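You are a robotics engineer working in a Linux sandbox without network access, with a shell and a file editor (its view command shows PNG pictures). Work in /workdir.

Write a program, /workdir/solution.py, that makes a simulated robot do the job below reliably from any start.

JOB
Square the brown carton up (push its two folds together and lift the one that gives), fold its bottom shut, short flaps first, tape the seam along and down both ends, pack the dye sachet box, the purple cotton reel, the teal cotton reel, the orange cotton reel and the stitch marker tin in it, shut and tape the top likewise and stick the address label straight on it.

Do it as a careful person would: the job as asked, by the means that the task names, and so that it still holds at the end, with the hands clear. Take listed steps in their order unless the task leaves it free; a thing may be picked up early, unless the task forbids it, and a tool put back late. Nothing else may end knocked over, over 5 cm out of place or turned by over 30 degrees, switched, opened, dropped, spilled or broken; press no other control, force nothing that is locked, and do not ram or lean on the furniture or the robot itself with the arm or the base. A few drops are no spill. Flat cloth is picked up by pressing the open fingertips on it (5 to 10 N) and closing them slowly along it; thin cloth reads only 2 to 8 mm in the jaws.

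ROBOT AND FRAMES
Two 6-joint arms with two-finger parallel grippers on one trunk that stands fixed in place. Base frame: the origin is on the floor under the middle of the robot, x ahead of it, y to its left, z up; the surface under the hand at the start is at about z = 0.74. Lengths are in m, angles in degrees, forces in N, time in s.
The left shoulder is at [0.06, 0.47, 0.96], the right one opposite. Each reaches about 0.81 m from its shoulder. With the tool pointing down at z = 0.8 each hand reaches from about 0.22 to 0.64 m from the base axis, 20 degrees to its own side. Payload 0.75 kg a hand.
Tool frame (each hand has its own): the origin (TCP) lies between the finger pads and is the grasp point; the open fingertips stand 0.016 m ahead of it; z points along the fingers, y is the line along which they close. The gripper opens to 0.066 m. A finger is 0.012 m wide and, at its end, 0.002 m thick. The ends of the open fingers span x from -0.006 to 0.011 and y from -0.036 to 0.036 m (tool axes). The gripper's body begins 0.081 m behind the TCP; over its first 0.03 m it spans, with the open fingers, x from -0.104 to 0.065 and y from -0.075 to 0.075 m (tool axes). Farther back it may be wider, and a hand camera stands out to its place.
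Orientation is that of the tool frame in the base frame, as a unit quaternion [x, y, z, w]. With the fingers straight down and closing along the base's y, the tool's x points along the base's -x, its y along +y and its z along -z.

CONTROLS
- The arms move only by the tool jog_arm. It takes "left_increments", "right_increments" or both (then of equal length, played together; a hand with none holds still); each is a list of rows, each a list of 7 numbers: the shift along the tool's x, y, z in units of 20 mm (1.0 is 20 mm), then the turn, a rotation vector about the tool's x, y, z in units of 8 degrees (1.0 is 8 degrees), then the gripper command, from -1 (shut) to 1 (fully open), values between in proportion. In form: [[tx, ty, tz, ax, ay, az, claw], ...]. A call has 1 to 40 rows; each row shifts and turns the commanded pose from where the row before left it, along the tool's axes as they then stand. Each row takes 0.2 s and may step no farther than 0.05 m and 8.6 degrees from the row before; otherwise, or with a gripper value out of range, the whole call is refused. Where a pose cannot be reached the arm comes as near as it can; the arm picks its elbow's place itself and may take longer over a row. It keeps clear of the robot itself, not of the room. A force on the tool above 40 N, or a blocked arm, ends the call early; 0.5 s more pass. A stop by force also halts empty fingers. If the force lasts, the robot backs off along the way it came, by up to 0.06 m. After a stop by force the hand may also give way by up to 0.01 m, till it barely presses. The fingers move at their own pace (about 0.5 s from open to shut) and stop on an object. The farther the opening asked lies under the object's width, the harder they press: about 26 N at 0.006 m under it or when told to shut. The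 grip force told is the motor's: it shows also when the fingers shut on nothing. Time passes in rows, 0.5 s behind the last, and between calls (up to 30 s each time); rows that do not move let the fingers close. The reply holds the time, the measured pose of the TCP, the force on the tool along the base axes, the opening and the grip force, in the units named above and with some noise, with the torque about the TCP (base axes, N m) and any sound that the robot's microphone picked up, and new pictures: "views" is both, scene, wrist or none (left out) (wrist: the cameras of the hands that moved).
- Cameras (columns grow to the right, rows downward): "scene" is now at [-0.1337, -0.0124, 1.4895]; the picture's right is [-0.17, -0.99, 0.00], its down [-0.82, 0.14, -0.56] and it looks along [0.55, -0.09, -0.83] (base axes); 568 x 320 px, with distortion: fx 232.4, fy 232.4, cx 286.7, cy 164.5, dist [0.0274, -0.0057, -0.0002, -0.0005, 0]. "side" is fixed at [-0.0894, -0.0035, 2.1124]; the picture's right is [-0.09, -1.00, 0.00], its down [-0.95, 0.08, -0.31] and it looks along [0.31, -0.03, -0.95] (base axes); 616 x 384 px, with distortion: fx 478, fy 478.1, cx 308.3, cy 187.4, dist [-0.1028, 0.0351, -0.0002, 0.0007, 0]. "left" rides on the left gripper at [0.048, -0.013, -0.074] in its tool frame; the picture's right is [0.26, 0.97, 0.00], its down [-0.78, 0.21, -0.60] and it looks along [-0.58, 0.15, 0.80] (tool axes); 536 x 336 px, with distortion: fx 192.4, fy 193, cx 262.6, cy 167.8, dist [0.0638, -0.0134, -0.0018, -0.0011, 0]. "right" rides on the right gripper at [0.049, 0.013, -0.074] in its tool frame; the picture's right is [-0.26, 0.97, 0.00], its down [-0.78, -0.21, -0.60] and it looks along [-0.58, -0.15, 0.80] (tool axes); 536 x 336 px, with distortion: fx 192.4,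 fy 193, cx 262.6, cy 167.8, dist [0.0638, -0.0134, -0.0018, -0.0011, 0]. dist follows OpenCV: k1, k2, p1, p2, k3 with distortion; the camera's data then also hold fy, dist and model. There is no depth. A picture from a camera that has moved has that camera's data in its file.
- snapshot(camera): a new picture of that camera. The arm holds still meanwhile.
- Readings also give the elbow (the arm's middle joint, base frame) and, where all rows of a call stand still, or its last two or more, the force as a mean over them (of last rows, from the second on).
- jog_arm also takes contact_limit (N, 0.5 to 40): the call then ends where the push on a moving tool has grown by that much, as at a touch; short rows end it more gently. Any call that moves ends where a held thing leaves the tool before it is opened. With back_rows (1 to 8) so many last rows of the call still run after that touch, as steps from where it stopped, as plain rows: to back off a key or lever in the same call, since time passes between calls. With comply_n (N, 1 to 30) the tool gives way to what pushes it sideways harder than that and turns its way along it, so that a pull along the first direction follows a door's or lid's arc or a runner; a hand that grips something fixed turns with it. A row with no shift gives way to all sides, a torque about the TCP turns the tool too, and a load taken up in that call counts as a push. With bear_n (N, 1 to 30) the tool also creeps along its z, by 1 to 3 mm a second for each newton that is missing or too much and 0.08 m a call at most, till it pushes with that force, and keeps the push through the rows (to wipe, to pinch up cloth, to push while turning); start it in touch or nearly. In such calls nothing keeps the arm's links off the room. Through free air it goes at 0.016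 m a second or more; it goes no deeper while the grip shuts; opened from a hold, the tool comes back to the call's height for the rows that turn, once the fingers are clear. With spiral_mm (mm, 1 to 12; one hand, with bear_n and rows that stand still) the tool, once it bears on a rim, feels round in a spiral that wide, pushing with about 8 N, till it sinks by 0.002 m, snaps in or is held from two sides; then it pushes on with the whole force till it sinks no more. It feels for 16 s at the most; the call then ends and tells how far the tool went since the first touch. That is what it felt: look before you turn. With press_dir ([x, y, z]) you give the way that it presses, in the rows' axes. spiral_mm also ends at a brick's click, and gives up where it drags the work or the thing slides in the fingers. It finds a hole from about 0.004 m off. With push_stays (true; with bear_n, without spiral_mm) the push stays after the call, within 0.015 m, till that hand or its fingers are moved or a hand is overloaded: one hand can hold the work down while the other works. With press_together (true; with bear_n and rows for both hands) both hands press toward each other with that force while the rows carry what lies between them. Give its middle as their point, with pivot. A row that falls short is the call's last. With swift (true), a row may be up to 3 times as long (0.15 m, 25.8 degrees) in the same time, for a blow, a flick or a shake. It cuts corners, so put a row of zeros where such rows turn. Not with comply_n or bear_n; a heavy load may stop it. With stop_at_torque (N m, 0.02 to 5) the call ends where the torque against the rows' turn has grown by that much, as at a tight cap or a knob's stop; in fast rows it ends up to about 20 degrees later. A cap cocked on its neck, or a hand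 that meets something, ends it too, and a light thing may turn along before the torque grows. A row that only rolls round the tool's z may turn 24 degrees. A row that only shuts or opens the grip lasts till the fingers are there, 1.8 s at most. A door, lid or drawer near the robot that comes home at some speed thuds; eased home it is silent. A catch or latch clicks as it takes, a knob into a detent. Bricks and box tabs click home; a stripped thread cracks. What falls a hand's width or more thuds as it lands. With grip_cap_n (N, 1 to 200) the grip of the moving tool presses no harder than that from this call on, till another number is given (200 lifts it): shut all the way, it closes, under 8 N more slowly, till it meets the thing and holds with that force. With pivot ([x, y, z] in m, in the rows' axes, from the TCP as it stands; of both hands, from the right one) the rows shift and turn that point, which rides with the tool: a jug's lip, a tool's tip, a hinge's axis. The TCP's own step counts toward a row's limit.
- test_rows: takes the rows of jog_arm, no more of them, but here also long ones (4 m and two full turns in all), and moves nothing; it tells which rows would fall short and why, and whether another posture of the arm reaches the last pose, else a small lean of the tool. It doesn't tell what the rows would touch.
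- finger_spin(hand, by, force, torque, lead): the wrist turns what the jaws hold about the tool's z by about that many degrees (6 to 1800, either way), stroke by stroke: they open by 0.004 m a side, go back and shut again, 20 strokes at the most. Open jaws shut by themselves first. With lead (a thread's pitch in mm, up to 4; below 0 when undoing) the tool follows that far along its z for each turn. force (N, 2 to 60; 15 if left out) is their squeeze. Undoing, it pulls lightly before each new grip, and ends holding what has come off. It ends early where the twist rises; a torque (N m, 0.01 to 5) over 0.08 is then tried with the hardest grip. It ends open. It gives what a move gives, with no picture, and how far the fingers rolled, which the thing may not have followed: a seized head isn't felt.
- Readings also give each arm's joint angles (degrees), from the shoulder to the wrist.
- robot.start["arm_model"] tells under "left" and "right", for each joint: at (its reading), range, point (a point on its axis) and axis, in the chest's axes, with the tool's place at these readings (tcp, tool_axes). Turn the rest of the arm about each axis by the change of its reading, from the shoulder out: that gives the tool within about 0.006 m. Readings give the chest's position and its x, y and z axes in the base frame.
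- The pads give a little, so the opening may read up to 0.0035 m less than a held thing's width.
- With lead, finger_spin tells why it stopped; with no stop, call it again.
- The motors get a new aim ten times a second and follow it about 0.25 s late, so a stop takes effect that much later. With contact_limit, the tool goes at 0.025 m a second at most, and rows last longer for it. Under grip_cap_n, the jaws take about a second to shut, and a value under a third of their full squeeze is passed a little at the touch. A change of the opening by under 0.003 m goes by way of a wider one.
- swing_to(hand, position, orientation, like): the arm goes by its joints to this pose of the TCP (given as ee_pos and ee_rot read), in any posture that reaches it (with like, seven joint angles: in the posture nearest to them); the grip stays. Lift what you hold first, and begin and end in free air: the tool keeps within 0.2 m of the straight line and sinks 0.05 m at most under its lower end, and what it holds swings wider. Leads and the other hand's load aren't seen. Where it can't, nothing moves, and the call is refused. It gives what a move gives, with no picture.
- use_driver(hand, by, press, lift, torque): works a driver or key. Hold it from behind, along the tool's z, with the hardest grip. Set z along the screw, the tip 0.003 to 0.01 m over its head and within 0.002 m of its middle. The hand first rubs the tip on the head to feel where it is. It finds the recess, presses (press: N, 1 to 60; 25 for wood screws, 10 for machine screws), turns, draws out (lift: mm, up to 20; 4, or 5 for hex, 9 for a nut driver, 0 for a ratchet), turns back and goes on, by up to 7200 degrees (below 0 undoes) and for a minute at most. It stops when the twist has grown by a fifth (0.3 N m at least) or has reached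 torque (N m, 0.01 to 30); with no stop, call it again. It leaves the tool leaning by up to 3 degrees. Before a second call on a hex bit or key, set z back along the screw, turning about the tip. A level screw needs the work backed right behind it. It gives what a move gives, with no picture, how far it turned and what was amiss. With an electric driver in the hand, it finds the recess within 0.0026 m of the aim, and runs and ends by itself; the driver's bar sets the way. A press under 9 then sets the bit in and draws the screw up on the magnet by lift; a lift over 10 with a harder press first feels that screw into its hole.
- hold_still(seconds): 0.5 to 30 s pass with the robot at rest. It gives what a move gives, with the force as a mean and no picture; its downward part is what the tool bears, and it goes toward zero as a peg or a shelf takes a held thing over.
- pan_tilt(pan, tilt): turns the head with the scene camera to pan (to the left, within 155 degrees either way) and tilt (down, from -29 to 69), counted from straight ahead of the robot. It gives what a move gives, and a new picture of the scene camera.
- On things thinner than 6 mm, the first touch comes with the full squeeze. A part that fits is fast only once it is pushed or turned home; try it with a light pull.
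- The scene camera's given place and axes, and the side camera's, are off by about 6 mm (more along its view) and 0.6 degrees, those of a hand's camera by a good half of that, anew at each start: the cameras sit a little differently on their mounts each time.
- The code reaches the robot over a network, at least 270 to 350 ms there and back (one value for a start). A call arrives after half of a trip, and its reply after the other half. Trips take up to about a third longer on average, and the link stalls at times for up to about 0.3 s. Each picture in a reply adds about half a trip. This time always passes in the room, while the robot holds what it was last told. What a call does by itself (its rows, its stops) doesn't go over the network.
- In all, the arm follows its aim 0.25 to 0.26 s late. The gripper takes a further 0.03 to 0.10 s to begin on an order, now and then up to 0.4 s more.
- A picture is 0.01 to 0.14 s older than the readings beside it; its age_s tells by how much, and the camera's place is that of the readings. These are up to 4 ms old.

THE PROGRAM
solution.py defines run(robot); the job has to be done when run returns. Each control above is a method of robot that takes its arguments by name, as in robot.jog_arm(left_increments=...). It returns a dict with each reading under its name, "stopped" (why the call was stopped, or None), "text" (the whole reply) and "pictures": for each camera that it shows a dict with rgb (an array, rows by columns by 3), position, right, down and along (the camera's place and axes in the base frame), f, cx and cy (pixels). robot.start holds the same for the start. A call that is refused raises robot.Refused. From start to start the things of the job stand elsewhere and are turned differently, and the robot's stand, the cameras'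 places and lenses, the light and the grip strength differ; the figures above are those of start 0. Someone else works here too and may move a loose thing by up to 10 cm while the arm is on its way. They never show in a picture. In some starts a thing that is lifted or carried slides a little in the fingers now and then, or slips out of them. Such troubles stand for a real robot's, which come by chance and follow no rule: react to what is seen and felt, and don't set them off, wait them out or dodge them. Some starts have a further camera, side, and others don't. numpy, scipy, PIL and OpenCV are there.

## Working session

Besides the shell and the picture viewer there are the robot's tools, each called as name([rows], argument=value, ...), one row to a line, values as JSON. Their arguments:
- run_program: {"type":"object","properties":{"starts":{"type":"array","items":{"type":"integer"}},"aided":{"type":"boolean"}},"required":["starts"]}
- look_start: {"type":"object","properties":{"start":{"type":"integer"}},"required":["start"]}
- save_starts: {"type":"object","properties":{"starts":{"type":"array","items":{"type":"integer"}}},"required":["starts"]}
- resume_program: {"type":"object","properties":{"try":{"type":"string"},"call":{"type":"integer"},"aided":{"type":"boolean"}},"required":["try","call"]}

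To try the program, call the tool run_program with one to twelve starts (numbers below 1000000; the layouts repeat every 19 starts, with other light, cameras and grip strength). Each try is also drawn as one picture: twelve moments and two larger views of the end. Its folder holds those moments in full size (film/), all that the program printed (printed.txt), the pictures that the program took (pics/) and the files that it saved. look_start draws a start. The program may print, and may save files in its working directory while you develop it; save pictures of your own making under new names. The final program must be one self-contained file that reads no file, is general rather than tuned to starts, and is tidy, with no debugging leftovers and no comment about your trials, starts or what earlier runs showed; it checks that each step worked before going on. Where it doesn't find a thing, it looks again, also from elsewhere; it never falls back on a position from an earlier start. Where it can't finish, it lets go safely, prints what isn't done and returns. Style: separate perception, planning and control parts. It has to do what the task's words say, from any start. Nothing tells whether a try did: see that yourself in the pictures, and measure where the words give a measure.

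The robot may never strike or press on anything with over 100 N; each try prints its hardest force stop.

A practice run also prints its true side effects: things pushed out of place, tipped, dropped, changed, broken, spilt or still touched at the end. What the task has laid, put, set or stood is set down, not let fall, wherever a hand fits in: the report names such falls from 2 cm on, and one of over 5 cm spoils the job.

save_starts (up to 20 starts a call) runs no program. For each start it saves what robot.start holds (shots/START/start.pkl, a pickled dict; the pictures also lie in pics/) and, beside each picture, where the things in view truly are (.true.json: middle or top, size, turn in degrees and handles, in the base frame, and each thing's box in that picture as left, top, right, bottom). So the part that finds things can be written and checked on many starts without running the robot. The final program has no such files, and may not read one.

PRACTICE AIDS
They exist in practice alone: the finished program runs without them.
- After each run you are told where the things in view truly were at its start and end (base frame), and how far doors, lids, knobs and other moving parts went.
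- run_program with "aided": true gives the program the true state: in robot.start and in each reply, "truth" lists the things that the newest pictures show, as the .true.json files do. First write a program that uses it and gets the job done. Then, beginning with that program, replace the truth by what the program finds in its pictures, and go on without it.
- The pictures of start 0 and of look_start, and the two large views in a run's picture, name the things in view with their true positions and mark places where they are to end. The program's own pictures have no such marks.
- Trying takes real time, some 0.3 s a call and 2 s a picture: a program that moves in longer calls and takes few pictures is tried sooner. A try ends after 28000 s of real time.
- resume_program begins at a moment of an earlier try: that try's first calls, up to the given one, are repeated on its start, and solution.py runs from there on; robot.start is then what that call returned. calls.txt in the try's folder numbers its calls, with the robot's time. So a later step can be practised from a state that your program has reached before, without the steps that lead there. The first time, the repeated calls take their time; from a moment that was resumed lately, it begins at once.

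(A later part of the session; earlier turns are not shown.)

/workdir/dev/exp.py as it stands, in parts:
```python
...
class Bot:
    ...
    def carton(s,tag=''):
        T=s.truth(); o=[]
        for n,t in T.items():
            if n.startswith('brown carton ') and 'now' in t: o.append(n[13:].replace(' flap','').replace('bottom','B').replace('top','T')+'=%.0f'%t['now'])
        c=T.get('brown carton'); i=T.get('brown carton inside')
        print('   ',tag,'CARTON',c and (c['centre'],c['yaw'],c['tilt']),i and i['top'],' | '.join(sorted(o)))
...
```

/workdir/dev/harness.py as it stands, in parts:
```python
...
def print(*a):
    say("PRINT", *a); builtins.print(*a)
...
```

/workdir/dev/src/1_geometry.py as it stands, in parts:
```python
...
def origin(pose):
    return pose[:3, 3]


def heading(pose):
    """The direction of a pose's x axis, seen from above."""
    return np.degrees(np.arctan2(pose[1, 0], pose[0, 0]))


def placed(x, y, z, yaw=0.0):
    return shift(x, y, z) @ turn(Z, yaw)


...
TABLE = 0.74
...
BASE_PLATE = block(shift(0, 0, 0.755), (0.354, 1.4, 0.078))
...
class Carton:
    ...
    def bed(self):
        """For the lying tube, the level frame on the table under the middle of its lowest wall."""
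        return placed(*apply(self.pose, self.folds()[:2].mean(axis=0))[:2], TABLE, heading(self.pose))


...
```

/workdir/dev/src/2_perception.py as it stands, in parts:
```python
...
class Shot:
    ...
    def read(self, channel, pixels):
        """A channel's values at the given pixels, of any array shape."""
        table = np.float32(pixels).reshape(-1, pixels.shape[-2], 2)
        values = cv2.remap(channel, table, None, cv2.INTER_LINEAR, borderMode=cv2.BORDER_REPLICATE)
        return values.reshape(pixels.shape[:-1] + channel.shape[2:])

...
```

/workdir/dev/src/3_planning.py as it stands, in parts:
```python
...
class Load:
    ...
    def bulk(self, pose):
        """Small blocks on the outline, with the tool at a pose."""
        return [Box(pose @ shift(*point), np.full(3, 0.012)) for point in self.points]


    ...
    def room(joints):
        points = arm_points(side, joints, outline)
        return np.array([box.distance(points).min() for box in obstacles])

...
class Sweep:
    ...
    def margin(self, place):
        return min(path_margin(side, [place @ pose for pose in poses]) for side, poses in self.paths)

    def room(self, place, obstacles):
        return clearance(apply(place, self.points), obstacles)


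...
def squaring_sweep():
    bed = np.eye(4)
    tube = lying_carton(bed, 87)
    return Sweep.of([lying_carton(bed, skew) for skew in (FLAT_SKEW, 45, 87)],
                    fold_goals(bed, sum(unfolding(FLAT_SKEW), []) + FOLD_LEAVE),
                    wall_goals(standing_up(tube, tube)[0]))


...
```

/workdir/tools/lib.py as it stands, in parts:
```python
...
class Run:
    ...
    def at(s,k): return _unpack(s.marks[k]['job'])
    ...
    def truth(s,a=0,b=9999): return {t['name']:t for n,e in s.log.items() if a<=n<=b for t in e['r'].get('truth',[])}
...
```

```bash
cd /workdir; cat dev/src/1_geometry.py
```

```text
"""Erect a flat carton, tape its bottom, pack it, tape its top and label it.

Lengths are in metres, angles in degrees and forces in newtons. A pose is a 4 x 4 matrix,
in the base frame unless its name says otherwise. The file has five parts: geometry,
perception, planning, control, and the steps of the job.
"""
import itertools
from contextlib import suppress
from dataclasses import dataclass, field, replace
from functools import cache, cached_property, partial

import cv2
import numpy as np
from scipy.optimize import least_squares
from scipy.spatial.transform import Rotation


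class Failure(Exception):
    """Something did not work out; the message says what."""


class Unreachable(Failure):
    """An arm cannot take a pose."""


# ======================================================================================
# Geometry
# ======================================================================================

X, Y, Z = np.eye(3)


def sin(degrees):
    return np.sin(np.radians(degrees))


def cos(degrees):
    return np.cos(np.radians(degrees))


def wrap(degrees, period=360):
    return (degrees + period / 2) % period - period / 2


def length(vector):
    return np.linalg.norm(vector, axis=-1)


def unit(vector):
    return np.asarray(vector, float) / length(vector)


def shift(x=0.0, y=0.0, z=0.0):
    pose = np.eye(4)
    pose[:3, 3] = x, y, z
    return pose


def spin(vector):
    """The turn by a rotation vector."""
    pose = np.eye(4)
    pose[:3, :3] = cv2.Rodrigues(np.radians(np.asarray(vector, float)))[0]
    return pose


def turn(axis, degrees):
    return spin(unit(axis) * degrees)


def twist(pose):
    """The rotation vector of a pose."""
    return np.degrees(Rotation.from_matrix(pose[:3, :3]).as_rotvec())


def inverse(pose):
    result = np.eye(4)
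    result[:3, :3] = pose[:3, :3].T
    result[:3, 3] = -pose[:3, :3].T @ pose[:3, 3]
    return result


def apply(pose, points):
    return np.asarray(points, float) @ pose[:3, :3].T + pose[:3, 3]


def origin(pose):
    return pose[:3, 3]


def heading(pose):
    """The direction of a pose's x axis, seen from above."""
    return np.degrees(np.arctan2(pose[1, 0], pose[0, 0]))


def placed(x, y, z, yaw=0.0):
    return shift(x, y, z) @ turn(Z, yaw)


def aimed(point, z_axis, x_towards):
    """The pose at a point with the given z axis, its x axis as near to x_towards as may be."""
    z_axis = unit(z_axis)
    x_axis = unit(x_towards - z_axis * (z_axis @ x_towards))
    pose = shift(*point)
    pose[:3, :3] = np.column_stack([x_axis, np.cross(z_axis, x_axis), z_axis])
    return pose


def blend(first, second, share):
    pose = first @ spin(share * twist(inverse(first) @ second))
    pose[:3, 3] = origin(first) + share * (origin(second) - origin(first))
    return pose


def apart(first, second):
    """Distance and angle between two poses."""
    return length(origin(second) - origin(first)), length(twist(inverse(first) @ second))


def grid(*axes):
    return np.array(list(itertools.product(*axes)), float)


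# ---- The robot -----------------------------------------------------------------------

SIDES = ("left", "right")
OUTWARD = {"left": 1.0, "right": -1.0}
SHOULDER = {side: np.array([0.06, 0.47 * OUTWARD[side], 0.96]) for side in SIDES}
UPPER_ARM, FOREARM, WRIST_TO_TCP = np.hypot(0.3, 0.06), 0.3, 0.2
LONGEST_SPAN = 0.596
ELBOW_KINK = np.degrees(np.arctan2(0.06, 0.3))
JOINT_RANGE = np.array([[-170, -100, 28, -170, 8, -171], [170, 66, 174, 170, 122, 171]], float)
FLANGE_TO_TOOL = aimed((WRIST_TO_TCP, 0, 0), X, -Z)
FULL_OPENING = 0.066
FINGERTIP = 0.016
FINGER_WIDTH = 0.012
CAMERA_PLACE = {side: np.array([0.0485, -0.013 * OUTWARD[side], -0.074]) for side in SIDES}
CAMERA_AXIS = {side: unit([-0.58, 0.15 * OUTWARD[side], 0.8]) for side in SIDES}


def chain(side, joints):
    """The TCP's pose, the six joint axes and a point on each of them."""
    sense = -OUTWARD[side]
    base = shift(*SHOULDER[side]) @ spin(Z * sense * joints[0])
    elbow = origin(base @ spin(Y * (joints[1] + ELBOW_KINK)) @ shift(z=UPPER_ARM))
    forearm = base @ spin(Y * (joints[1] + joints[2] - 90))
    forearm[:3, 3] = wrist = elbow + FOREARM * forearm[:3, 0]
    rolled = forearm @ spin(X * sense * joints[3])
    bent = rolled @ spin(Y * joints[4])
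    axes = [sense * Z, base[:3, 1], base[:3, 1], sense * forearm[:3, 0], rolled[:3, 1], sense * bent[:3, 0]]
    points = [SHOULDER[side], SHOULDER[side], elbow, wrist, wrist, wrist]
    return bent @ spin(X * sense * joints[5]) @ FLANGE_TO_TOOL, np.array(axes), np.array(points)


def tool_pose(side, joints):
    return chain(side, joints)[0]


def joints_for(side, pose):
    """The joint angles for a TCP pose, elbow up and wrist bent down, regardless of their range."""
    sense = -OUTWARD[side]
    wrist = origin(pose) - WRIST_TO_TCP * pose[:3, 2] - SHOULDER[side]
    span = min(length(wrist), UPPER_ARM + FOREARM - 1e-6)
    at_shoulder = np.arccos(np.clip((UPPER_ARM**2 + span**2 - FOREARM**2) / (2 * UPPER_ARM * span), -1, 1))
    at_elbow = np.arccos((UPPER_ARM**2 + FOREARM**2 - span**2) / (2 * UPPER_ARM * FOREARM))
    bearing = np.degrees(np.arctan2(wrist[1], wrist[0]))
    lift = np.degrees(np.arctan2(length(wrist[:2]), wrist[2]) - at_shoulder) - ELBOW_KINK
    elbow = 180 - np.degrees(at_elbow) + ELBOW_KINK
    rest = (spin(Z * bearing) @ spin(Y * (lift + elbow - 90))).T[:3, :3] @ pose[:3, :3] @ FLANGE_TO_TOOL[:3, :3].T
    roll, bend, last = np.degrees([np.arctan2(rest[1, 0], -rest[2, 0]), np.arccos(np.clip(rest[0, 0], -1, 1)),
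                                   np.arctan2(rest[0, 1], rest[0, 2])])
    return np.array([sense * bearing, lift, elbow, sense * roll, bend, sense * last])


def within_reach(side, pose):
    """A pose, drawn a little towards the shoulder if it would stretch the arm out."""
    wrist = origin(pose) - WRIST_TO_TCP * pose[:3, 2] - SHOULDER[side]
    return shift(*-np.clip(length(wrist) - LONGEST_SPAN, 0, 0.015) * unit(wrist)) @ pose


def joint_margin(joints):
    """Degrees left to the nearest end of a joint's range; negative beyond it."""
    return min(np.min(joints - JOINT_RANGE[0]), np.min(JOINT_RANGE[1] - joints))


@cache
def hand_points(opening=FULL_OPENING):
    """Points on the outside of a gripper, in its tool frame."""
    fingers = [grid((0.0025 - wide, 0.0025 + wide), (-opening / 2 - thick, opening / 2 + thick), (z,))
               for z, wide, thick in ((FINGERTIP, 0.006, 0.003), (0.0, 0.01, 0.008), (-0.017, 0.016, 0.016),
                                      (-0.033, 0.022, 0.024), (-0.05, 0.028, 0.029), (-0.062, 0.025, 0.029))]
    body = [grid((-0.018, 0.022), (-0.075, -0.04, 0.04, 0.075), (-0.076, -0.1)), grid((-0.03, 0.03), (-0.035, 0.035), (-0.081, -0.14, -0.2))]
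    cameras = [grid((-0.104, -0.065), (-0.022, 0.022), (-0.091, -0.135)), grid((0.055, 0.065), (-0.02, 0.02), (-0.072, -0.09))]
    return np.vstack(fingers + body + cameras)


def arm_points(side, joints, held):
    """Points on the outside of the forearm, and the given points of the tool frame."""
    pose, _, points = chain(side, joints)
    forearm = points[3] + np.linspace(0, 1, 5)[:, None] * (points[2] - points[3])
    return np.vstack([apply(pose, held), *(forearm + 0.035 * way for way in (X, -X, Y, -Y, -Z))])


def fingertips(point, pointing, x_towards):
    """The TCP pose that has the middle between the fingertips at a point."""
    return aimed(point, pointing, x_towards) @ shift(z=-FINGERTIP)


# ---- The things of the job -----------------------------------------------------------

TABLE = 0.74

CARD = 0.003
HALF_LENGTH, HALF_WIDTH = 0.113, 0.078
WALL, FLAP = 0.101, 0.076
FLAT_SKEW, FLAT_HEIGHT = 2.0, 0.0112

REEL, TIN = (0.049, 0.049, 0.042), (0.049, 0.049, 0.026)
ITEMS = {"dye sachet box": (0.075, 0.04, 0.03), "purple cotton reel": REEL, "teal cotton reel": REEL,
         "orange cotton reel": REEL, "stitch marker tin": TIN}

LABEL_HEIGHT, LABEL_LENGTH, LABEL_WIDTH = 0.815, 0.114, 0.076

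# The tape gun's frame: x along the handle towards the roller, z along the roll's axle.
GUN_SIZE = (0.31, 0.125, 0.058)
GUN_HUB, GUN_HANDLE, GUN_ROLLER = np.array([[0.04, 0.007, 0], [-0.093, -0.017, 0], [0.139, -0.048, 0]])
ROLL_RADIUS, ROLLER_RADIUS = 0.055, 0.015


def outside(beyond):
    """The distance from a shape, given how far a point lies beyond each pair of its sides."""
    return length(np.maximum(beyond, 0)) + np.minimum(beyond.max(axis=-1), 0)


@dataclass(frozen=True)
class Box:
    """A block, by the pose of its middle and its half sizes."""
    pose: np.ndarray
    half: np.ndarray

    def corners(self):
        return apply(self.pose, grid((-1, 1), (-1, 1), (-1, 1)) * self.half)

    def distance(self, points):
        """How far points are from the block; negative inside it."""
        return outside(np.abs(apply(inverse(self.pose), points)) - self.half)

    def hit(self, eye, points):
        """Which of the rays from eye through the points meet the block."""
        local = inverse(self.pose)
        start = apply(local, eye)
        rays = apply(local, points) - start + 1e-12
        near, far = (-self.half - start) / rays, (self.half - start) / rays
        return np.minimum(near, far).max(axis=-1) < np.maximum(near, far).min(axis=-1)


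class Drum(Box):
    """The upright cylinder that fills a block."""

    def corners(self):
        return apply(self.pose, [(cos(angle), sin(angle), end) for angle in range(0, 360, 30) for end in (-1, 1)] * self.half)

    def distance(self, points):
        local = apply(inverse(self.pose), points)
        return outside(np.stack([length(local[..., :2]), np.abs(local[..., 2])], axis=-1) - self.half[1:])


def block(pose, size):
    """A block of the given size that stands on a pose."""
    return Box(pose @ shift(z=size[2] / 2), np.array(size) / 2)


BASE_PLATE = block(shift(0, 0, 0.755), (0.354, 1.4, 0.078))


def hand_bulk(pose):
    return [Box(pose @ shift(z=-0.09), np.array([0.03, 0.075, 0.106])), Box(pose @ shift(-0.02, 0, -0.11), np.array([0.085, 0.025, 0.036]))]


def bulk(name, place):
    """The room that a thing takes at its place on the table."""
    if name == "leaflet":
        return [block(place @ turn(Y, 20) @ shift(0.1), (0.2, 0.42, 0.285))]
    if name == "label feeder":
        return [block(place @ shift(0.026), (0.118, 0.12, LABEL_HEIGHT - TABLE))]
    if name == "address label":
        return bulk("label feeder", place) + [block(place @ shift(z=LABEL_HEIGHT - TABLE - 0.01), (LABEL_LENGTH, LABEL_WIDTH, 0.01))]
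    box = block(place, ITEMS.get(name, GUN_SIZE))
    return [Drum(box.pose, box.half) if box.half[0] == box.half[1] else box]


def bulks(places, *without):
    return [box for name, place in places.items() if name not in without for box in bulk(name, place)]


def gun_blocks(gun):
    """The tape gun's roll and handle, which have warm colours."""
    roll = [Box(gun @ shift(*GUN_HUB) @ turn(Z, angle), np.array([ROLL_RADIUS, 0.0147, 0.024])) for angle in range(0, 180, 30)]
    return roll + [Box(gun @ shift(*GUN_HANDLE), np.array([0.062, 0.0115, 0.016]))]


@dataclass(frozen=True)
class Carton:
    """The carton as a tube of four walls with a flap at both ends of each.

    Its frame has x along the long walls and z through the tube. Skew is the angle between
    a long and a short wall. The flaps of the upper (+z) and lower end are listed for the
    walls at -y, +x, +y, -x, by how far they are folded in.
    """
    pose: np.ndarray
    skew: float = 90.0
    upper: tuple = (0.0, 0.0, 0.0, 0.0)
    lower: tuple = (0.0, 0.0, 0.0, 0.0)

    @property
    def rim(self):
        """The frame in the middle of the upper end, level with the outside of its shut flaps."""
        return self.pose @ shift(z=WALL / 2 + CARD / 2)

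    @property
    def lying(self):
        return abs(self.pose[2, 2]) < 0.5

    def with_flaps(self, long=None, short=None):
        """The carton with both long or both short flaps of its upper end at another angle."""
        angles = zip(self.upper, (long, short) * 2)
        return replace(self, upper=tuple(old if new is None else new for old, new in angles))

    def folds(self):
        """The four folds between the walls, at mid-height and on the inside, in the carton's frame."""
        long, short = (HALF_LENGTH - CARD) * X, (HALF_WIDTH - CARD) * (cos(self.skew) * X + sin(self.skew) * Y)
        return np.array([-long - short, long - short, long + short, -long + short])

    def panels(self):
        folds, boxes = self.folds(), []
        for index, (start, end) in enumerate(zip(folds, np.roll(folds, -1, axis=0))):
            span = length(end - start)
            wall = self.pose @ aimed((start + end) / 2, Z, end - start) @ shift(y=-CARD / 2)
            boxes.append(Box(wall, np.array([span, CARD, WALL]) / 2))
            hinge = WALL / 2 - CARD * (index % 2)
            for way, angle in ((1, self.upper[index]), (-1, self.lower[index])):
                flap = wall @ shift(z=way * hinge) @ turn(X, -way * angle) @ shift(z=way * FLAP / 2)
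                boxes.append(Box(flap, np.array([span - 2 * CARD, CARD, FLAP]) / 2))
        return boxes

    def corners(self):
        return np.vstack([panel.corners() for panel in self.panels()])

    def bulk(self):
        corners = apply(inverse(self.pose), self.corners())
        low, high = corners.min(axis=0), corners.max(axis=0)
        return Box(self.pose @ shift(*(low + high) / 2), (high - low) / 2)

    def resting(self):
        """Raised or lowered so that it touches the table."""
        return replace(self, pose=shift(z=TABLE - self.corners()[:, 2].min()) @ self.pose)

    def place(self):
        """For the standing tube, the level frame on the table under its middle."""
        return placed(*origin(self.pose)[:2], TABLE, heading(self.pose))

    def bed(self):
        """For the lying tube, the level frame on the table under the middle of its lowest wall."""
        return placed(*apply(self.pose, self.folds()[:2].mean(axis=0))[:2], TABLE, heading(self.pose))


SHUT = (90.0,) * 4


def lying_carton(bed, skew=FLAT_SKEW):
    across = HALF_WIDTH - CARD
    return Carton(bed @ shift(across * cos(skew), 0, CARD + across * sin(skew)) @ turn(X, 90), skew)


def standing_carton(place, lower=(0.0,) * 4):
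    return Carton(place, lower=lower).resting()
```

```bash
cd /workdir; cat tools/q.sh; cat tools/v.py; cat tools/lib.py; grep -n "^==\|PRINT\|EXC\|@" runs/091_start13/log.txt | head -40
```

```text
# q.sh run from-step [to-step] : compact log (no call lines unless V=1)
f=$(ls -d /workdir/runs/$1*|head -1)/log.txt
awk -v a="$2" -v b="${3:-99}" '/^== /{on=($2>=a && $2<=b)} on||/^EXC/' $f | { [ -n "$V" ] && cat || grep -v "^[0-9]"; } | cut -c1-${W:-200}
# v.py run first last [cams|none] [n] : log lines and a montage
exec(open('/workdir/tools/lib.py').read())
a=sys.argv[1:]; R=Run(a[0]); lo=int(a[1]) if len(a)>1 else 0; hi=int(a[2]) if len(a)>2 else 9999
on=lo==0
for l in open(R.dir+'/log.txt'):
    w=l.split(' ')[0]
    if w.isdigit(): on=lo<=int(w)<=hi
    if (on and not(" snap " in l and len(a)>3) and not (os.environ.get("Q") and l[0].isdigit())) or l.startswith('EXC'): print(l.rstrip()[:200])
cams=a[3].split(',') if len(a)>3 else ['none']
S=R.shots(lo,hi,cams); N=int(a[4]) if len(a)>4 else 12
if len(S)>N: S=[S[i] for i in np.linspace(0,len(S)-1,N).round().astype(int)]
ims=[]
for s in S:
    im=s.rgb
    if s.name in('scene','side'):
        P=np.array([0.36,-0.1,0.85]); u=s.project(P); k=200/(s.focal[0]/length(s.eye-P)*0.36)
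        im=cv2.warpAffine(im,np.array([[k,0,200-u[0]*k],[0,k,130-u[1]*k]]),(400,260),flags=cv2.INTER_CUBIC)
    else: im=cv2.resize(im,(400,251),interpolation=cv2.INTER_AREA)
    im=im.copy(); cv2.putText(im,f'{s.n} {s.name}',(3,14),0,0.5,(255,255,0),1); ims.append(im)
if ims: show(ims,4 if len(ims)>6 else 3)
# shared by the offline tools: the program's parts, and access to recorded runs
import sys,glob,os,pickle,json,time
for _f in sorted(glob.glob('/workdir/dev/src/[1-5]_*.py')): exec(compile(open(_f).read(),_f,'exec'))
say=print
np.set_printoptions(precision=4,suppress=True,linewidth=200)
def truth_of(s):
    T={}
    for f in glob.glob(f'/workdir/shots/{s}/pics/*.true.json'):
        for t in json.load(open(f))['things']: T[t['name']]=t
    return T
def readpose(r,h):
    p=shift(*r[h+'_ee_pos']); p[:3,:3]=Rotation.from_quat(r[h+'_ee_rot']).as_matrix(); return p
def show(ims,cols=3,scale=1,name='a'):
    h=max(i.shape[0] for i in ims); w=max(i.shape[1] for i in ims)
    ims=[np.pad(i if i.ndim==3 else np.dstack([i]*3),((0,h-i.shape[0]),(0,w-i.shape[1]),(0,0))) for i in ims]
    cols=min(cols,len(ims))
    while len(ims)%cols: ims.append(ims[0]*0)
    m=np.vstack([np.hstack(ims[i:i+cols]) for i in range(0,len(ims),cols)]).astype(np.uint8)
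    cv2.imwrite(f'/workdir/view/{name}.png',cv2.resize(m,None,fx=scale,fy=scale,interpolation=cv2.INTER_AREA if scale<1 else cv2.INTER_CUBIC)[...,::-1])
def draw(shot,boxes,k=1,im=None,col=(0,255,0)):
    if im is None: im=cv2.resize(shot.rgb,None,fx=k,fy=k,interpolation=cv2.INTER_CUBIC)
    i,l,a=edge_points(boxes,0.004); P=place_points(boxes,i,l); P=P[shot.shows(P)]
    for u in (shot.project(P)+0.5)*k: im[int(u[1]),int(u[0])]=col
    return im
def _unpack(o):
    if isinstance(o, dict) and "__c" in o:
        x = object.__new__(globals()[o["__c"]]); x.__dict__.update(_unpack(o["d"])); return x
    if isinstance(o, dict): return {k: _unpack(v) for k, v in o.items()}
    if isinstance(o, (list, tuple, set)): return type(o)(_unpack(v) for v in o)
    return o
class Run:
    def __init__(s,name='-'):
        s.dir=sorted(glob.glob('/workdir/runs/*'))[-1] if name=='-' else name if '/' in name else sorted(glob.glob(f'/workdir/runs/{name}*'))[0]
        d=pickle.load(open(s.dir+'/log.pkl','rb')); s.log={e['n']:e for e in d['log']}; s.marks=d['marks']; s.job=_unpack(d['job']); s.name=s.dir.split('/')[-1]
        last=next((e['r'] for e in s.log.values() if 'left_ee_pos' in e['r']),{})
        for e in s.log.values(): last=e['r']=dict({k:v for k,v in last.items() if k!='truth'},**e['r'])
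    def at(s,k): return _unpack(s.marks[k]['job'])
    def shot(s,n,c=None,cal=True):
        e=s.log[n]; c=c or next(iter(e['pics'])); p=dict(e['pics'][c]); p['rgb']=cv2.imdecode(np.frombuffer(p['rgb'],np.uint8),1)
        x=Shot(c,p,joints_for(c,readpose(e['r'],c)) if c in SIDES else None); x.n=n
        return s.job.calibration.correct(x) if cal and c!='side' else x
    def shots(s,a=0,b=9999,cams=None,cal=True): return [s.shot(n,c,cal) for n,e in s.log.items() if a<=n<=b for c in e['pics'] if (c in cams if cams else c!='side')]
    def truth(s,a=0,b=9999): return {t['name']:t for n,e in s.log.items() if a<=n<=b for t in e['r'].get('truth',[])}
def true_gun(T,G0):
    g=T.get("red tape gun")
    if not g: return None
    d=np.array(g["handles"][0])-g["centre"]
    def res(x):
        G=spin(x)@G0
        return np.r_[(G[:3,:3]@[-0.0934,-0.017,0]-d)*1000,np.degrees(np.arccos(np.clip(G[2,2],-1,1)))-g["tilt"],wrap(heading(G)-g["yaw"])*np.hypot(G[0,0],G[1,0])*0.5]
    G=spin(least_squares(res,np.zeros(3)+0.1).x)@G0; G[:3,3]=g["centre"]; return G
def hand_at(R,n,h): return tool_pose(h,joints_for(h,readpose(R.log[n]['r'],h))+R.job.calibration.offsets[h])
def recalibrate(R):
    """Calibration from the run's survey pictures with the present code."""
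    n=R.marks[1]['n'] if 1 in R.marks else 43; S=R.shots(0,min(n,43),cal=False); C=Calibration(); C.balance(S[:1])
    flat=search_carton([C.correct(S[0])],lying_carton(placed(0.35,-0.1,TABLE,-90)),0.25,range(-40,41,4))
    S=R.shots(0,min(n,43),cal=False); C.balance(S); carton,m=C.solve(S,flat); R.job.calibration=C; return carton,S,m
def grown(box, margin): return replace(box, half=box.half + margin)
1:== 0 look round (call 0)
12:== 1 square the carton and stand it on its top (call 43)
105:PRINT Trying again: the carton did not stay square.
106:   @ erect:2247 square:2226
150:PRINT Trying again: the carton is not to be seen as it should be.
151:   @ erect:2247 square:2224 observe_carton:2097
174:PRINT Trying again: the carton is not to be seen as it should be.
175:   @ take_stock:2029 observe_carton:2097
198:EXC Failure the carton is not to be seen as it should be @ take_stock:2029 observe_carton:2097
```

```bash
cd /workdir; V=1 W=200 tools/q.sh 091_start13 1 2 | grep -v "lane\|TEXT heard\|>> roller\|before in\|None 0" | head -70
```

```text
== 1 square the carton and stand it on its top (call 43)
   pick dye sachet box 0 4 left
46 t112 pick:2149 jog_ | l [0.308 0.124 0.878] e[0 0 0] r0.3
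    dye sachet box ([0.309, 0.121], 20) 0.91
48 t115 pick:2151 jog_ | l [0.31  0.121 0.813] e[ 1 -1  0] r0.2
    dye sachet box ([0.309, 0.121], 20) 0.81
50 t117 pick:2154 jog_ | l [0.31  0.121 0.812] e[ 1 -1 -1] r0.2 o0.0559
51 t120 pick:2155 jog_ | l [0.308 0.121 0.768] e[-1  0  0] r0.3 o0.0559
52 t122 take:2115 jog_ | l [0.308 0.121 0.768] e[-1  0  0] r0.2 o0.0384
53 t124 take:2121 jog_ | l [0.31  0.12  0.829] e[ 1 -1  1] r0.4 o0.0384
55 t130 set_down:2127 jog_ | l [0.397 0.202 0.781] e[2 2 1] r0.3 o0.0384
56 t132 set_down:2129 jog_ | l [0.397 0.202 0.769] e[2 2 1] r0.3 o0.0384
57 t134 set_down:2132 jog_ | l [0.397 0.202 0.768] e[2 2 0] r0.4 o0.0562
58 t136 put_back:2139 jog_ | l [0.397 0.199 0.879] e[ 2 -1  1] r0.2 o0.0562
    dye sachet box ([0.397, 0.201], -90) 0.83
   pick purple cotton reel -12 2.2 left
62 t142 pick:2149 jog_ | l [ 0.324 -0.055  0.888] e[-1 -1  1] r0.4
    purple cotton reel ([0.339, -0.078], 0) 0.94
64 t145 pick:2151 jog_ | l [ 0.331 -0.067  0.824] e[-1  0  0] r0.3
    purple cotton reel ([0.339, -0.078], 0) 0.85
66 t146 pick:2154 jog_ | l [ 0.331 -0.067  0.824] e[-1 -1  0] r0.3
67 t149 pick:2155 jog_ | l [ 0.337 -0.077  0.781] e[-1 -2  1] r0.6
68 t151 take:2115 jog_ | l [ 0.338 -0.077  0.781] e[ 0 -3  1] r0.8 o0.0475
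69 t153 take:2121 jog_ | l [ 0.337 -0.076  0.843] e[ 0 -1  3] r0.7 o0.0475
71 t158 set_down:2127 jog_ | l [0.484 0.201 0.792] e[2 0 0] r0.2 o0.0475
72 t160 set_down:2129 jog_ | l [0.483 0.202 0.781] e[1 0 1] r0.3 o0.0475
73 t162 set_down:2132 jog_ | l [0.483 0.202 0.779] e[ 1  0 -1] r0.1
74 t164 put_back:2139 jog_ | l [0.463 0.213 0.888] e[1 0 1] r0.3
    purple cotton reel ([0.485, 0.201], 0) 0.94
   pick orange cotton reel 0 4 left
78 t169 pick:2149 jog_ | l [0.411 0.098 0.891] e[-1 -1  1] r0.5
    orange cotton reel ([0.413, 0.1], 0) 0.90
80 t172 pick:2151 jog_ | l [0.412 0.099 0.825] e[-1 -2  0] r0.3
    orange cotton reel ([0.412, 0.1], 0) 0.86
82 t174 pick:2154 jog_ | l [0.411 0.099 0.824] e[-2 -1 -1] r0.3
83 t176 pick:2155 jog_ | l [0.412 0.098 0.781] e[-1 -2  1] r0.3
84 t178 take:2115 jog_ | l [0.413 0.099 0.78 ] e[ 0 -2  0] r0.4 o0.0471
85 t180 take:2121 jog_ | l [0.413 0.098 0.842] e[ 0 -2  2] r0.5 o0.0471
87 t185 set_down:2127 jog_ | l [0.485 0.11  0.794] e[0 0 2] r0.1 o0.0471
88 t186 set_down:2129 jog_ | l [0.485 0.109 0.78 ] e[ 0 -1  0] r0.1 o0.0471
89 t188 set_down:2132 jog_ | l [0.485 0.11  0.779] e[ 0  0 -1] r0.2
90 t191 put_back:2139 jog_ | l [0.485 0.109 0.895] e[ 0 -1  5] r0.6
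    orange cotton reel ([0.484, 0.11], 0) 0.90
   pick stitch marker tin -12 4 left
94 t197 pick:2149 jog_ | l [0.278 0.001 0.876] e[-2 -1  3] r0.6
    stitch marker tin ([0.262, -0.017], 0) 0.85
96 t200 pick:2151 jog_ | l [ 0.271 -0.007  0.81 ] e[0 1 1] r0.1
    stitch marker tin ([0.262, -0.017], 0) 0.78
98 t202 pick:2154 jog_ | l [ 0.271 -0.007  0.81 ] e[0 1 0] r0.1
99 t204 pick:2155 jog_ | l [ 0.263 -0.014  0.766] e[-1  1  1] r0.3
100 t206 take:2115 jog_ | l [ 0.264 -0.016  0.766] e[ 0 -2  1] r0.4 o0.0467
101 t208 take:2121 jog_ | l [ 0.264 -0.015  0.828] e[-1 -1  2] r0.2 o0.0467
103 t215 set_down:2127 jog_ | l [0.558 0.159 0.779] e[1 4 1] r0.5 o0.0467
104 t217 set_down:2129 jog_ | l [0.559 0.158 0.768] e[2 3 3] r0.7 o0.0467
105 t218 set_down:2132 jog_ | l [0.558 0.159 0.765] e[ 1  4 -1] r0.5
106 t221 put_back:2139 jog_ | l [0.533 0.155 0.877] e[-1  0  4] r0.4
    stitch marker tin ([0.561, 0.158], 0) 0.68
108 t223 look_at:2102 jog_ | l [0.533 0.155 0.878] e[-1  0  5] r0.4 | r [ 0.299 -0.578  1.06 ] e[-1  2  0] r0.4
      confirm in 0.999 around 0.00 359 0.98
   carton [ 0.3434 -0.3351  0.7459] -90.3 2.2 [0. 0. 0. 0.]
115 t242 approach:1963 jog_ | r [ 0.346 -0.353  0.837] e[-2 -1 -2] r0.2 o0.0000
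116 t244 approach:1964 jog_ | r [ 0.349 -0.352  0.784] e[0 0 0] r0.1 o0.0000
118 t246 drag:2198 jog_ | r [ 0.348 -0.351  0.769] e[0 1 1] r0.2 o0.0000
119 t248 drag:2198 jog_ | r [ 0.348 -0.351  0.769] e[0 1 1] r0.2 o0.0000
120 t249 drag:2198 jog_ | r [ 0.348 -0.351  0.77 ] e[-1  1  2] r0.1 o0.0000
121 t250 drag:2198 jog_ | r [ 0.348 -0.351  0.772] e[0 1 4] r0.2 o0.0000
      touch r 0.5
122 t256 drag:2199 jog_ | r [ 0.32  -0.28   0.782] e[0 2 2] r0.3 o0.0000
123 t257 drag:2200 jog_ | r [ 0.32 -0.28  0.84] e[0 2 2] r0.3 o0.0000
124 t259 look_at:2102 jog_ | l [0.297 0.579 1.061] e[-3 -1  1] r0.2 | r [ 0.321 -0.279  0.842] e[1 2 3] r0.4
```

```bash
cd /workdir; sed -n 78,160p runs/091_start13/log.txt | grep -v "lane\|before in\|None 0" | cut -c1-230
```

```text
119 t248 drag:2198 jog_ | r [ 0.348 -0.351  0.769] e[0 1 1] r0.2 o0.0000
120 t249 drag:2198 jog_ | r [ 0.348 -0.351  0.77 ] e[-1  1  2] r0.1 o0.0000
121 t250 drag:2198 jog_ | r [ 0.348 -0.351  0.772] e[0 1 4] r0.2 o0.0000
      touch r 0.5
122 t256 drag:2199 jog_ | r [ 0.32  -0.28   0.782] e[0 2 2] r0.3 o0.0000
123 t257 drag:2200 jog_ | r [ 0.32 -0.28  0.84] e[0 2 2] r0.3 o0.0000
124 t259 look_at:2102 jog_ | l [0.297 0.579 1.061] e[-3 -1  1] r0.2 | r [ 0.321 -0.279  0.842] e[1 2 3] r0.4
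      confirm in 0.998 around 0.00 248 1.00
   carton [ 0.3103 -0.2635  0.7458] -89.0 2.1 [0. 0. 0. 0.]
130 t274 approach:1963 jog_ | l [ 0.307 -0.055  0.817] e[ 0 -1  0] r0.3 | r [ 0.314 -0.473  0.818] e[0 1 1] r0.3
131 t276 approach:1964 jog_ | l [ 0.305 -0.053  0.766] e[-1  0  0] r0.2 | r [ 0.313 -0.473  0.767] e[-1  0  1] r0.6
133 t278 square:2220 jog_ | l [ 0.305 -0.052  0.756] e[-2  2 -1] r0.5 | r [ 0.315 -0.473  0.758] e[1 1 1] r0.2
134 t279 square:2220 jog_ | l [ 0.305 -0.052  0.756] e[-2  2 -1] r0.5 | r [ 0.314 -0.472  0.758] e[0 1 1] r0.2
135 t280 square:2220 jog_ | l [ 0.305 -0.052  0.758] e[-2  1  0] r0.5 | r [ 0.314 -0.473  0.758] e[0 1 1] r0.2
136 t281 square:2220 jog_ | r [ 0.314 -0.473  0.761] e[0 0 4] r0.2
      touch l -0.6 r 0.3
137 t284 square:2221 jog_ | l [ 0.307 -0.072  0.757] e[0 0 0] r0.4 F[2 7 6] T0.48 | r [ 0.316 -0.453  0.761] e[2 2 2] r0.8 F[ 2 -9 -4] T0.46
138 t293 square:2222 jog_ | l [ 0.304 -0.082  0.824] e[ -4  51 -79] r25.4 F[ 5 -9 -6] T0.26 | r [ 0.313 -0.355  0.897] e[  2 -49  -2] r5.9 F[-3 -1 -4] T0.30
139 t298 square:2222 jog_ | l [ 0.304 -0.134  0.902] e[-4 -1 -1] r0.4 F[ 1 -1 -8] T0.28 | r [ 0.311 -0.301  0.903] e[0 4 3] r0.3 F[-4 -2  2] T0.29
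140 t304 square:2223 jog_ | l [ 0.306 -0.035  0.819] e[-1 -2  4] r0.6 | r [ 0.313 -0.351  0.963] e[2 1 2] r0.3
141 t305 look_at:2102 jog_ | l [ 0.306 -0.034  0.819] e[-1 -1  4] r0.6 | r [ 0.314 -0.352  0.964] e[2 1 3] r0.5
      confirm in 0.654 around 0.31 34 0.57
      confirm in 0.917 around 0.15 164 0.87
      confirm in 0.998 around 0.00 285 1.00
   carton [ 0.3099 -0.2313  0.7717] -89.2 22.5 [0. 0. 0. 0.]
PRINT Trying again: the carton did not stay square.
   @ erect:2247 square:2226
148 t324 look_at:2102 jog_ | l [0.299 0.583 1.062] e[-1  3  2] r0.3 | r [ 0.301 -0.581  1.062] e[ 1 -1  2] r0.3
      confirm in 0.998 around 0.01 225 1.00
   carton [ 0.3105 -0.2318  0.7714] -89.2 22.2 [0. 0. 0. 0.]
153 t335 look_at:2102 jog_ | l [ 0.26  -0.092  0.927] e[-4 -2  2] r0.2 | r [ 0.264 -0.371  0.925] e[1 2 0] r0.2
      confirm in 0.998 around 0.01 224 1.00
   carton [ 0.3105 -0.2317  0.7714] -89.3 22.3 [0. 0. 0. 0.]
159 t345 approach:1963 jog_ | l [ 0.308 -0.026  0.817] e[0 2 0] r0.3 | r [ 0.314 -0.447  0.817] e[1 0 0] r0.2
160 t347 approach:1964 jog_ | l [ 0.306 -0.028  0.767] e[-2 -1  1] r0.4 | r [ 0.315 -0.448  0.767] e[ 2 -1  1] r0.4
161 t349 approach:1965 jog_ | r [ 0.312 -0.446  0.765] e[-1  1 -1] r0.2
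163 t350 square:2220 jog_ | l [ 0.307 -0.028  0.758] e[-1  0  1] r0.3 | r [ 0.311 -0.445  0.757] e[-2  2  0] r0.5
164 t352 square:2220 jog_ | l [ 0.306 -0.028  0.758] e[-1 -1  1] r0.3 | r [ 0.311 -0.445  0.757] e[-2  2  0] r0.5
165 t353 square:2220 jog_ | l [ 0.306 -0.028  0.758] e[-1  0  1] r0.2 | r [ 0.311 -0.445  0.758] e[-2  2  1] r0.4
166 t354 square:2220 jog_ | l [ 0.307 -0.028  0.76 ] e[-1 -1  3] r0.2 | r [ 0.311 -0.445  0.76 ] e[-2  2  3] r0.4
      touch l -0.5 r -0.1
167 t358 square:2221 jog_ | l [ 0.31  -0.044  0.757] e[2 2 0] r0.6 F[-5 21  5] T0.17 | r [ 0.314 -0.415  0.812] e[1 3 1] r1.1 F[ 1 -9 -2] T0.22
168 t367 square:2222 jog_ | l [ 0.311 -0.084  0.881] e[  2  22 -22] r4.0 F[-3  9  5] T0.14 | r [ 0.313 -0.296  0.904] e[  2 -17   4] r0.7 F[-6 -6 13] T0.74
169 t369 square:2222 jog_ | l [ 0.311 -0.101  0.898] e[ 2  5 -5] r0.9 F[-3 16 -8] T0.56 | r [ 0.314 -0.284  0.905] e[ 3 -5  5] r1.3 F[-12 -18  19] T0.59
170 t376 square:2223 jog_ | l [ 0.308 -0.008  0.818] e[ 1 -1  3] r0.6 | r [ 0.312 -0.324  0.96 ] e[ 1  2 -1] r1.2
171 t376 look_at:2102 jog_ | l [ 0.307 -0.007  0.818] e[ 0 -1  3] r0.5 | r [ 0.312 -0.324  0.96 ] e[ 1  2 -1] r1.2
      confirm in 0.960 around 0.55 63 0.59
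      confirm in 0.976 around 0.54 73 0.67
      confirm in 0.972 around 0.48 84 0.69
      confirm in 0.959 around 0.64 52 0.60
      confirm in 0.959 around 0.64 53 0.61
      confirm in 0.963 around 0.49 86 0.79
      confirm in 0.955 around 0.51 89 0.81
      confirm in 0.968 around 0.49 71 0.61
      confirm in 0.945 around 0.53 51 0.58
      confirm in 0.945 around 0.53 49 0.56
176 t387 look_at:2102 jog_ | l [ 0.266 -0.035  0.978] e[ 1 -1  3] r0.4 | r [ 0.268 -0.317  0.971] e[1 0 1] r0.0
      confirm in 0.952 around 0.55 51 0.59
      confirm in 0.962 around 0.41 73 0.65
      confirm in 0.970 around 0.45 76 0.65
      confirm in 0.971 around 0.48 64 0.58
      confirm in 0.971 around 0.49 76 0.66
      confirm in 0.941 around 0.42 61 0.59
      confirm in 0.957 around 0.46 70 0.67
      confirm in 0.967 around 0.44 79 0.68
      confirm in 0.965 around 0.54 81 0.65
      confirm in 0.967 around 0.50 76 0.64
PRINT Trying again: the carton is not to be seen as it should be.
   @ erect:2247 square:2224 observe_carton:2097
183 t403 look_at:2102 jog_ | l [0.297 0.581 1.062] e[-3  1  2] r0.4 | r [ 0.303 -0.58   1.063] e[3 0 3] r0.2
      confirm in 0.952 around 0.47 69 0.76
      confirm in 0.964 around 0.56 89 0.86
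      confirm in 0.979 around 0.59 72 0.69
      confirm in 0.965 around 0.70 67 0.68
      confirm in 0.965 around 0.70 67 0.68
      confirm in 0.959 around 0.44 97 0.77
      confirm in 0.958 around 0.44 80 0.80
      confirm in 0.965 around 0.56 89 0.83
```

```bash
cd /workdir; Q=1 python3 tools/v.py 091_start13 125 180 left,right,scene 12 >/dev/null; grep -n "TRUE" runs/091_start13/log.txt | head; ls runs/091_start13 runs/091_start13/film
```

```text
runs/091_start13:
calls.txt
film
film.png
log.pkl
log.txt
pics
printed.txt
solution.py

runs/091_start13/film:
00_0s.png
01_15s.png
02_61s.png
03_87s.png
04_122s.png
05_172s.png
06_215s.png
07_266s.png
08_311s.png
09_349s.png
10_435s.png
11_442s.png
```

View /workdir/view/a.png

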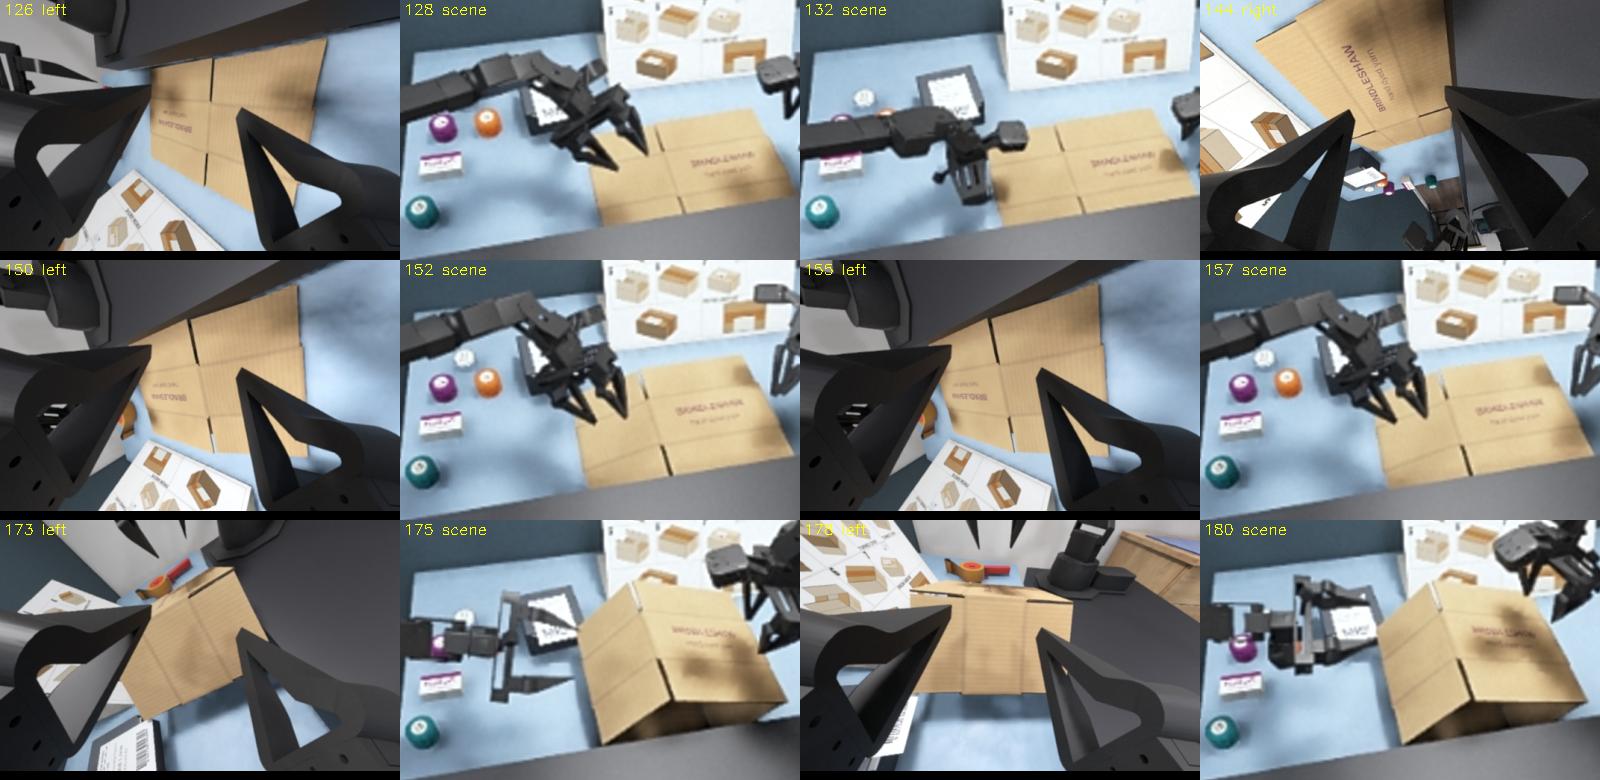

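```bash
cd /workdir; cat > /tmp/a.py <<'E'
exec(open('/workdir/tools/lib.py').read())
R=Run('091_start13'); J=R.at(1)
print({k:(origin(p).round(3),round(heading(p))) for k,p in J.places.items()})
print(origin(J.stations.bed), origin(J.carton.bed()))
sw=squaring_sweep()
for y in (-0.25,-0.23,-0.21,-0.19,-0.17):
  for x in (0.305,0.315,0.325,0.335,0.345,0.355):
    p=placed(x,y,TABLE,-90)
    print(x,y,'margin %.1f'%sw.margin(p),'plate %.3f'%sw.room(p,[BASE_PLATE]),*['%s %.3f'%(n[:7],sw.room(p,bulk(n,J.places[n]))) for n in ('leaflet','address label','tape gun')])
T=R.truth(170,200)
for n,t in T.items():
    if 'carton' in n: print(n,{k:v for k,v in t.items() if k not in('name','box')})
E
python3 /tmp/a.py; grep -h "stations" runs/0{73,78,83,91}*/log.txt | cut -c1-60
```

```text
{'leaflet': (array([ 0.538, -0.368,  0.74 ]), -2), 'address label': (array([ 0.483, -0.027,  0.74 ]), 6), 'tape gun': (array([ 0.377, -0.692,  0.74 ]), 13), 'purple cotton reel': (array([ 0.338, -0.077,  0.74 ]), 0), 'teal cotton reel': (array([0.299, 0.231, 0.74 ]), 0), 'orange cotton reel': (array([0.412, 0.099, 0.74 ]), 0), 'dye sachet box': (array([0.308, 0.124, 0.74 ]), 20), 'stitch marker tin': (array([ 0.261, -0.017,  0.74 ]), 0)}
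[ 0.315 -0.19   0.74 ] [ 0.3436 -0.2596  0.74  ]
0.305 -0.25 margin -16.5 plate 0.004 leaflet 0.104 address 0.046 tape gu 0.036
0.315 -0.25 margin -16.5 plate 0.012 leaflet 0.094 address 0.036 tape gu 0.035
0.325 -0.25 margin -16.5 plate 0.022 leaflet 0.084 address 0.026 tape gu 0.033
0.335 -0.25 margin -16.5 plate 0.032 leaflet 0.074 address 0.016 tape gu 0.031
0.345 -0.25 margin -16.5 plate 0.042 leaflet 0.064 address 0.006 tape gu 0.029
0.355 -0.25 margin -16.5 plate 0.052 leaflet 0.054 address -0.004 tape gu 0.027
0.305 -0.23 margin 0.1 plate 0.004 leaflet 0.104 address 0.040 tape gu 0.050
0.315 -0.23 margin -1.6 plate 0.012 leaflet 0.094 address 0.034 tape gu 0.048
0.325 -0.23 margin -3.8 plate 0.022 leaflet 0.084 address 0.024 tape gu 0.046
0.335 -0.23 margin -6.7 plate 0.032 leaflet 0.074 address 0.014 tape gu 0.044
0.345 -0.23 margin -16.5 plate 0.042 leaflet 0.065 address 0.004 tape gu 0.043
0.355 -0.23 margin -16.5 plate 0.052 leaflet 0.055 address -0.004 tape gu 0.041
0.305 -0.21 margin 4.9 plate 0.004 leaflet 0.105 address 0.029 tape gu 0.066
0.315 -0.21 margin 4.7 plate 0.012 leaflet 0.095 address 0.020 tape gu 0.064
0.325 -0.21 margin 3.4 plate 0.022 leaflet 0.085 address 0.012 tape gu 0.062
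0.335 -0.21 margin 1.8 plate 0.032 leaflet 0.075 address 0.009 tape gu 0.060
0.345 -0.21 margin 0.1 plate 0.042 leaflet 0.065 address 0.003 tape gu 0.058
0.355 -0.21 margin -2.0 plate 0.052 leaflet 0.055 address -0.003 tape gu 0.056
0.305 -0.19 margin 4.5 plate 0.004 leaflet 0.105 address 0.011 tape gu 0.084
0.315 -0.19 margin 6.0 plate 0.012 leaflet 0.095 address 0.012 tape gu 0.082
0.325 -0.19 margin 7.6 plate 0.022 leaflet 0.085 address 0.006 tape gu 0.080
0.335 -0.19 margin 7.0 plate 0.032 leaflet 0.076 address -0.003 tape gu 0.077
0.345 -0.19 margin 5.7 plate 0.042 leaflet 0.066 address -0.010 tape gu 0.075
0.355 -0.19 margin 4.3 plate 0.052 leaflet 0.056 address -0.009 tape gu 0.073
0.305 -0.17 margin 4.3 plate 0.004 leaflet 0.106 address 0.003 tape gu 0.102
0.315 -0.17 margin 5.9 plate 0.012 leaflet 0.096 address 0.003 tape gu 0.100
0.325 -0.17 margin 7.4 plate 0.022 leaflet 0.086 address 0.003 tape gu 0.098
0.335 -0.17 margin 9.0 plate 0.032 leaflet 0.076 address -0.005 tape gu 0.096
0.345 -0.17 margin 10.1 plate 0.042 leaflet 0.066 address -0.015 tape gu 0.093
0.355 -0.17 margin 8.8 plate 0.052 leaflet 0.056 address -0.025 tape gu 0.091
brown carton {'centre': [0.313, -0.175, 0.779], 'size': [0.22, 0.101, 0.004], 'yaw': -88.0, 'tilt': 20, 'foot_top_z': [0.74, 0.818]}
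brown carton inside {'top': [0.269, -0.203, 0.851], 'size': [0.208, 0.138], 'yaw': -88.0}
brown carton back wall {'centre': [0.316, -0.278, 0.893], 'moves': 'turns', 'axis': [-1.0, -0.03, 0.0], 'pivot': [0.319, -0.381, 0.853], 'now': 113.0, 'shut_open': [90.0, 0.0]}
brown carton back bottom flap {'centre': [0.227, -0.281, 0.892], 'handles': [[0.198, -0.315, 0.879]], 'moves': 'turns', 'axis': [0.03, -0.94, -0.34], 'pivot': [0.265, -0.28, 0.893], 'now': 1.3, 'shut_open': [90.0, 0.0]}
brown carton left wall {'centre': [0.311, -0.122, 0.875], 'moves': 'turns', 'axis': [-1.0, -0.03, 0.0], 'pivot': [0.313, -0.174, 0.929], 'now': 67.0, 'shut_open': [90.0, 0.0]}
brown carton back top flap {'centre': [0.405, -0.276, 0.893], 'handles': [[0.434, -0.275, 0.892]], 'moves': 'turns', 'axis': [-0.03, 0.94, 0.34], 'pivot': [0.366, -0.277, 0.893], 'now': 0.1, 'shut_open': [90.0, 0.0]}
brown carton left bottom flap {'centre': [0.226, -0.125, 0.875], 'handles': [[0.197, -0.142, 0.892]], 'moves': 'turns', 'axis': [0.02, -0.68, 0.73], 'pivot': [0.264, -0.123, 0.875], 'now': 0.0, 'shut_open': [90.0, 0.0]}
brown carton left top flap {'centre': [0.396, -0.119, 0.876], 'handles': [[0.425, -0.117, 0.876]], 'moves': 'turns', 'axis': [-0.02, 0.68, -0.73], 'pivot': [0.358, -0.121, 0.875], 'now': -1.4, 'shut_open': [90.0, 0.0]}
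brown carton right wall {'centre': [0.317, -0.331, 0.797], 'moves': 'turns', 'axis': [-1.0, -0.03, 0.0], 'pivot': [0.316, -0.279, 0.743], 'now': 67.0, 'shut_open': [90.0, 0.0]}
brown carton right bottom flap {'centre': [0.233, -0.334, 0.797], 'handles': [[0.202, -0.318, 0.779]], 'moves': 'turns', 'axis': [-0.02, 0.68, -0.73], 'pivot': [0.271, -0.333, 0.797], 'now': 0.0, 'shut_open': [90.0, 0.0]}
brown carton right top flap {'centre': [0.402, -0.329, 0.797], 'handles': [[0.432, -0.328, 0.797]], 'moves': 'turns', 'axis': [0.02, -0.68, 0.73], 'pivot': [0.364, -0.33, 0.797], 'now': -0.5, 'shut_open': [90.0, 0.0]}
   stations (array([ 0.4224, -0.1383]), -93) (array([ 0.385,
   stations (array([ 0.3927, -0.1951]), -90) (array([ 0.355,
   stations (array([ 0.3435, -0.2597]), -90) (array([ 0.315,
   stations (array([ 0.4379, -0.0471]), -90) (array([ 0.4379
   stations (array([ 0.3161, -0.0459]), -99) (array([0.325, 
   stations (array([ 0.3705, -0.1062]), -89) (array([ 0.335,
   stations (array([ 0.3391, -0.209 ]), -73) (array([ 0.335,
   stations (array([ 0.2752, -0.2633]), -83) (array([ 0.325,
   stations (array([ 0.299 , -0.1639]), -92) (array([ 0.325,
   stations (array([ 0.3822, -0.1462]), -87) (array([ 0.365,
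   stations (array([ 0.366 , -0.1782]), -84) (array([ 0.335,
   stations (array([ 0.352 , -0.1509]), -79) (array([ 0.325,
   stations (array([ 0.3483, -0.1232]), -87) (array([ 0.345,
   stations (array([ 0.3474, -0.2525]), -86) (array([ 0.335,
   stations (array([ 0.3389, -0.209 ]), -73) (array([ 0.335,
   stations (array([ 0.2751, -0.2632]), -83) (array([ 0.325,
   stations (array([ 0.333 , -0.0308]), -82) (array([ 0.333 
   stations (array([ 0.3423, -0.0437]), -90) (array([ 0.3423
   stations (array([ 0.3436, -0.2596]), -90) (array([ 0.315,
   stations (array([ 0.3481, -0.253 ]), -86) (array([ 0.335,
   stations (array([ 0.3809, -0.1784]), -87) (array([ 0.395,
   stations (array([ 0.3174, -0.1037]), -100) (array([ 0.325
   stations (array([ 0.3717, -0.1061]), -89) (array([ 0.325,
   stations (array([ 0.3492, -0.2448]), -90) (array([ 0.325,
   stations (array([ 0.3391, -0.2089]), -73) (array([ 0.335,
   stations (array([ 0.3424, -0.0438]), -90) (array([ 0.3424
```

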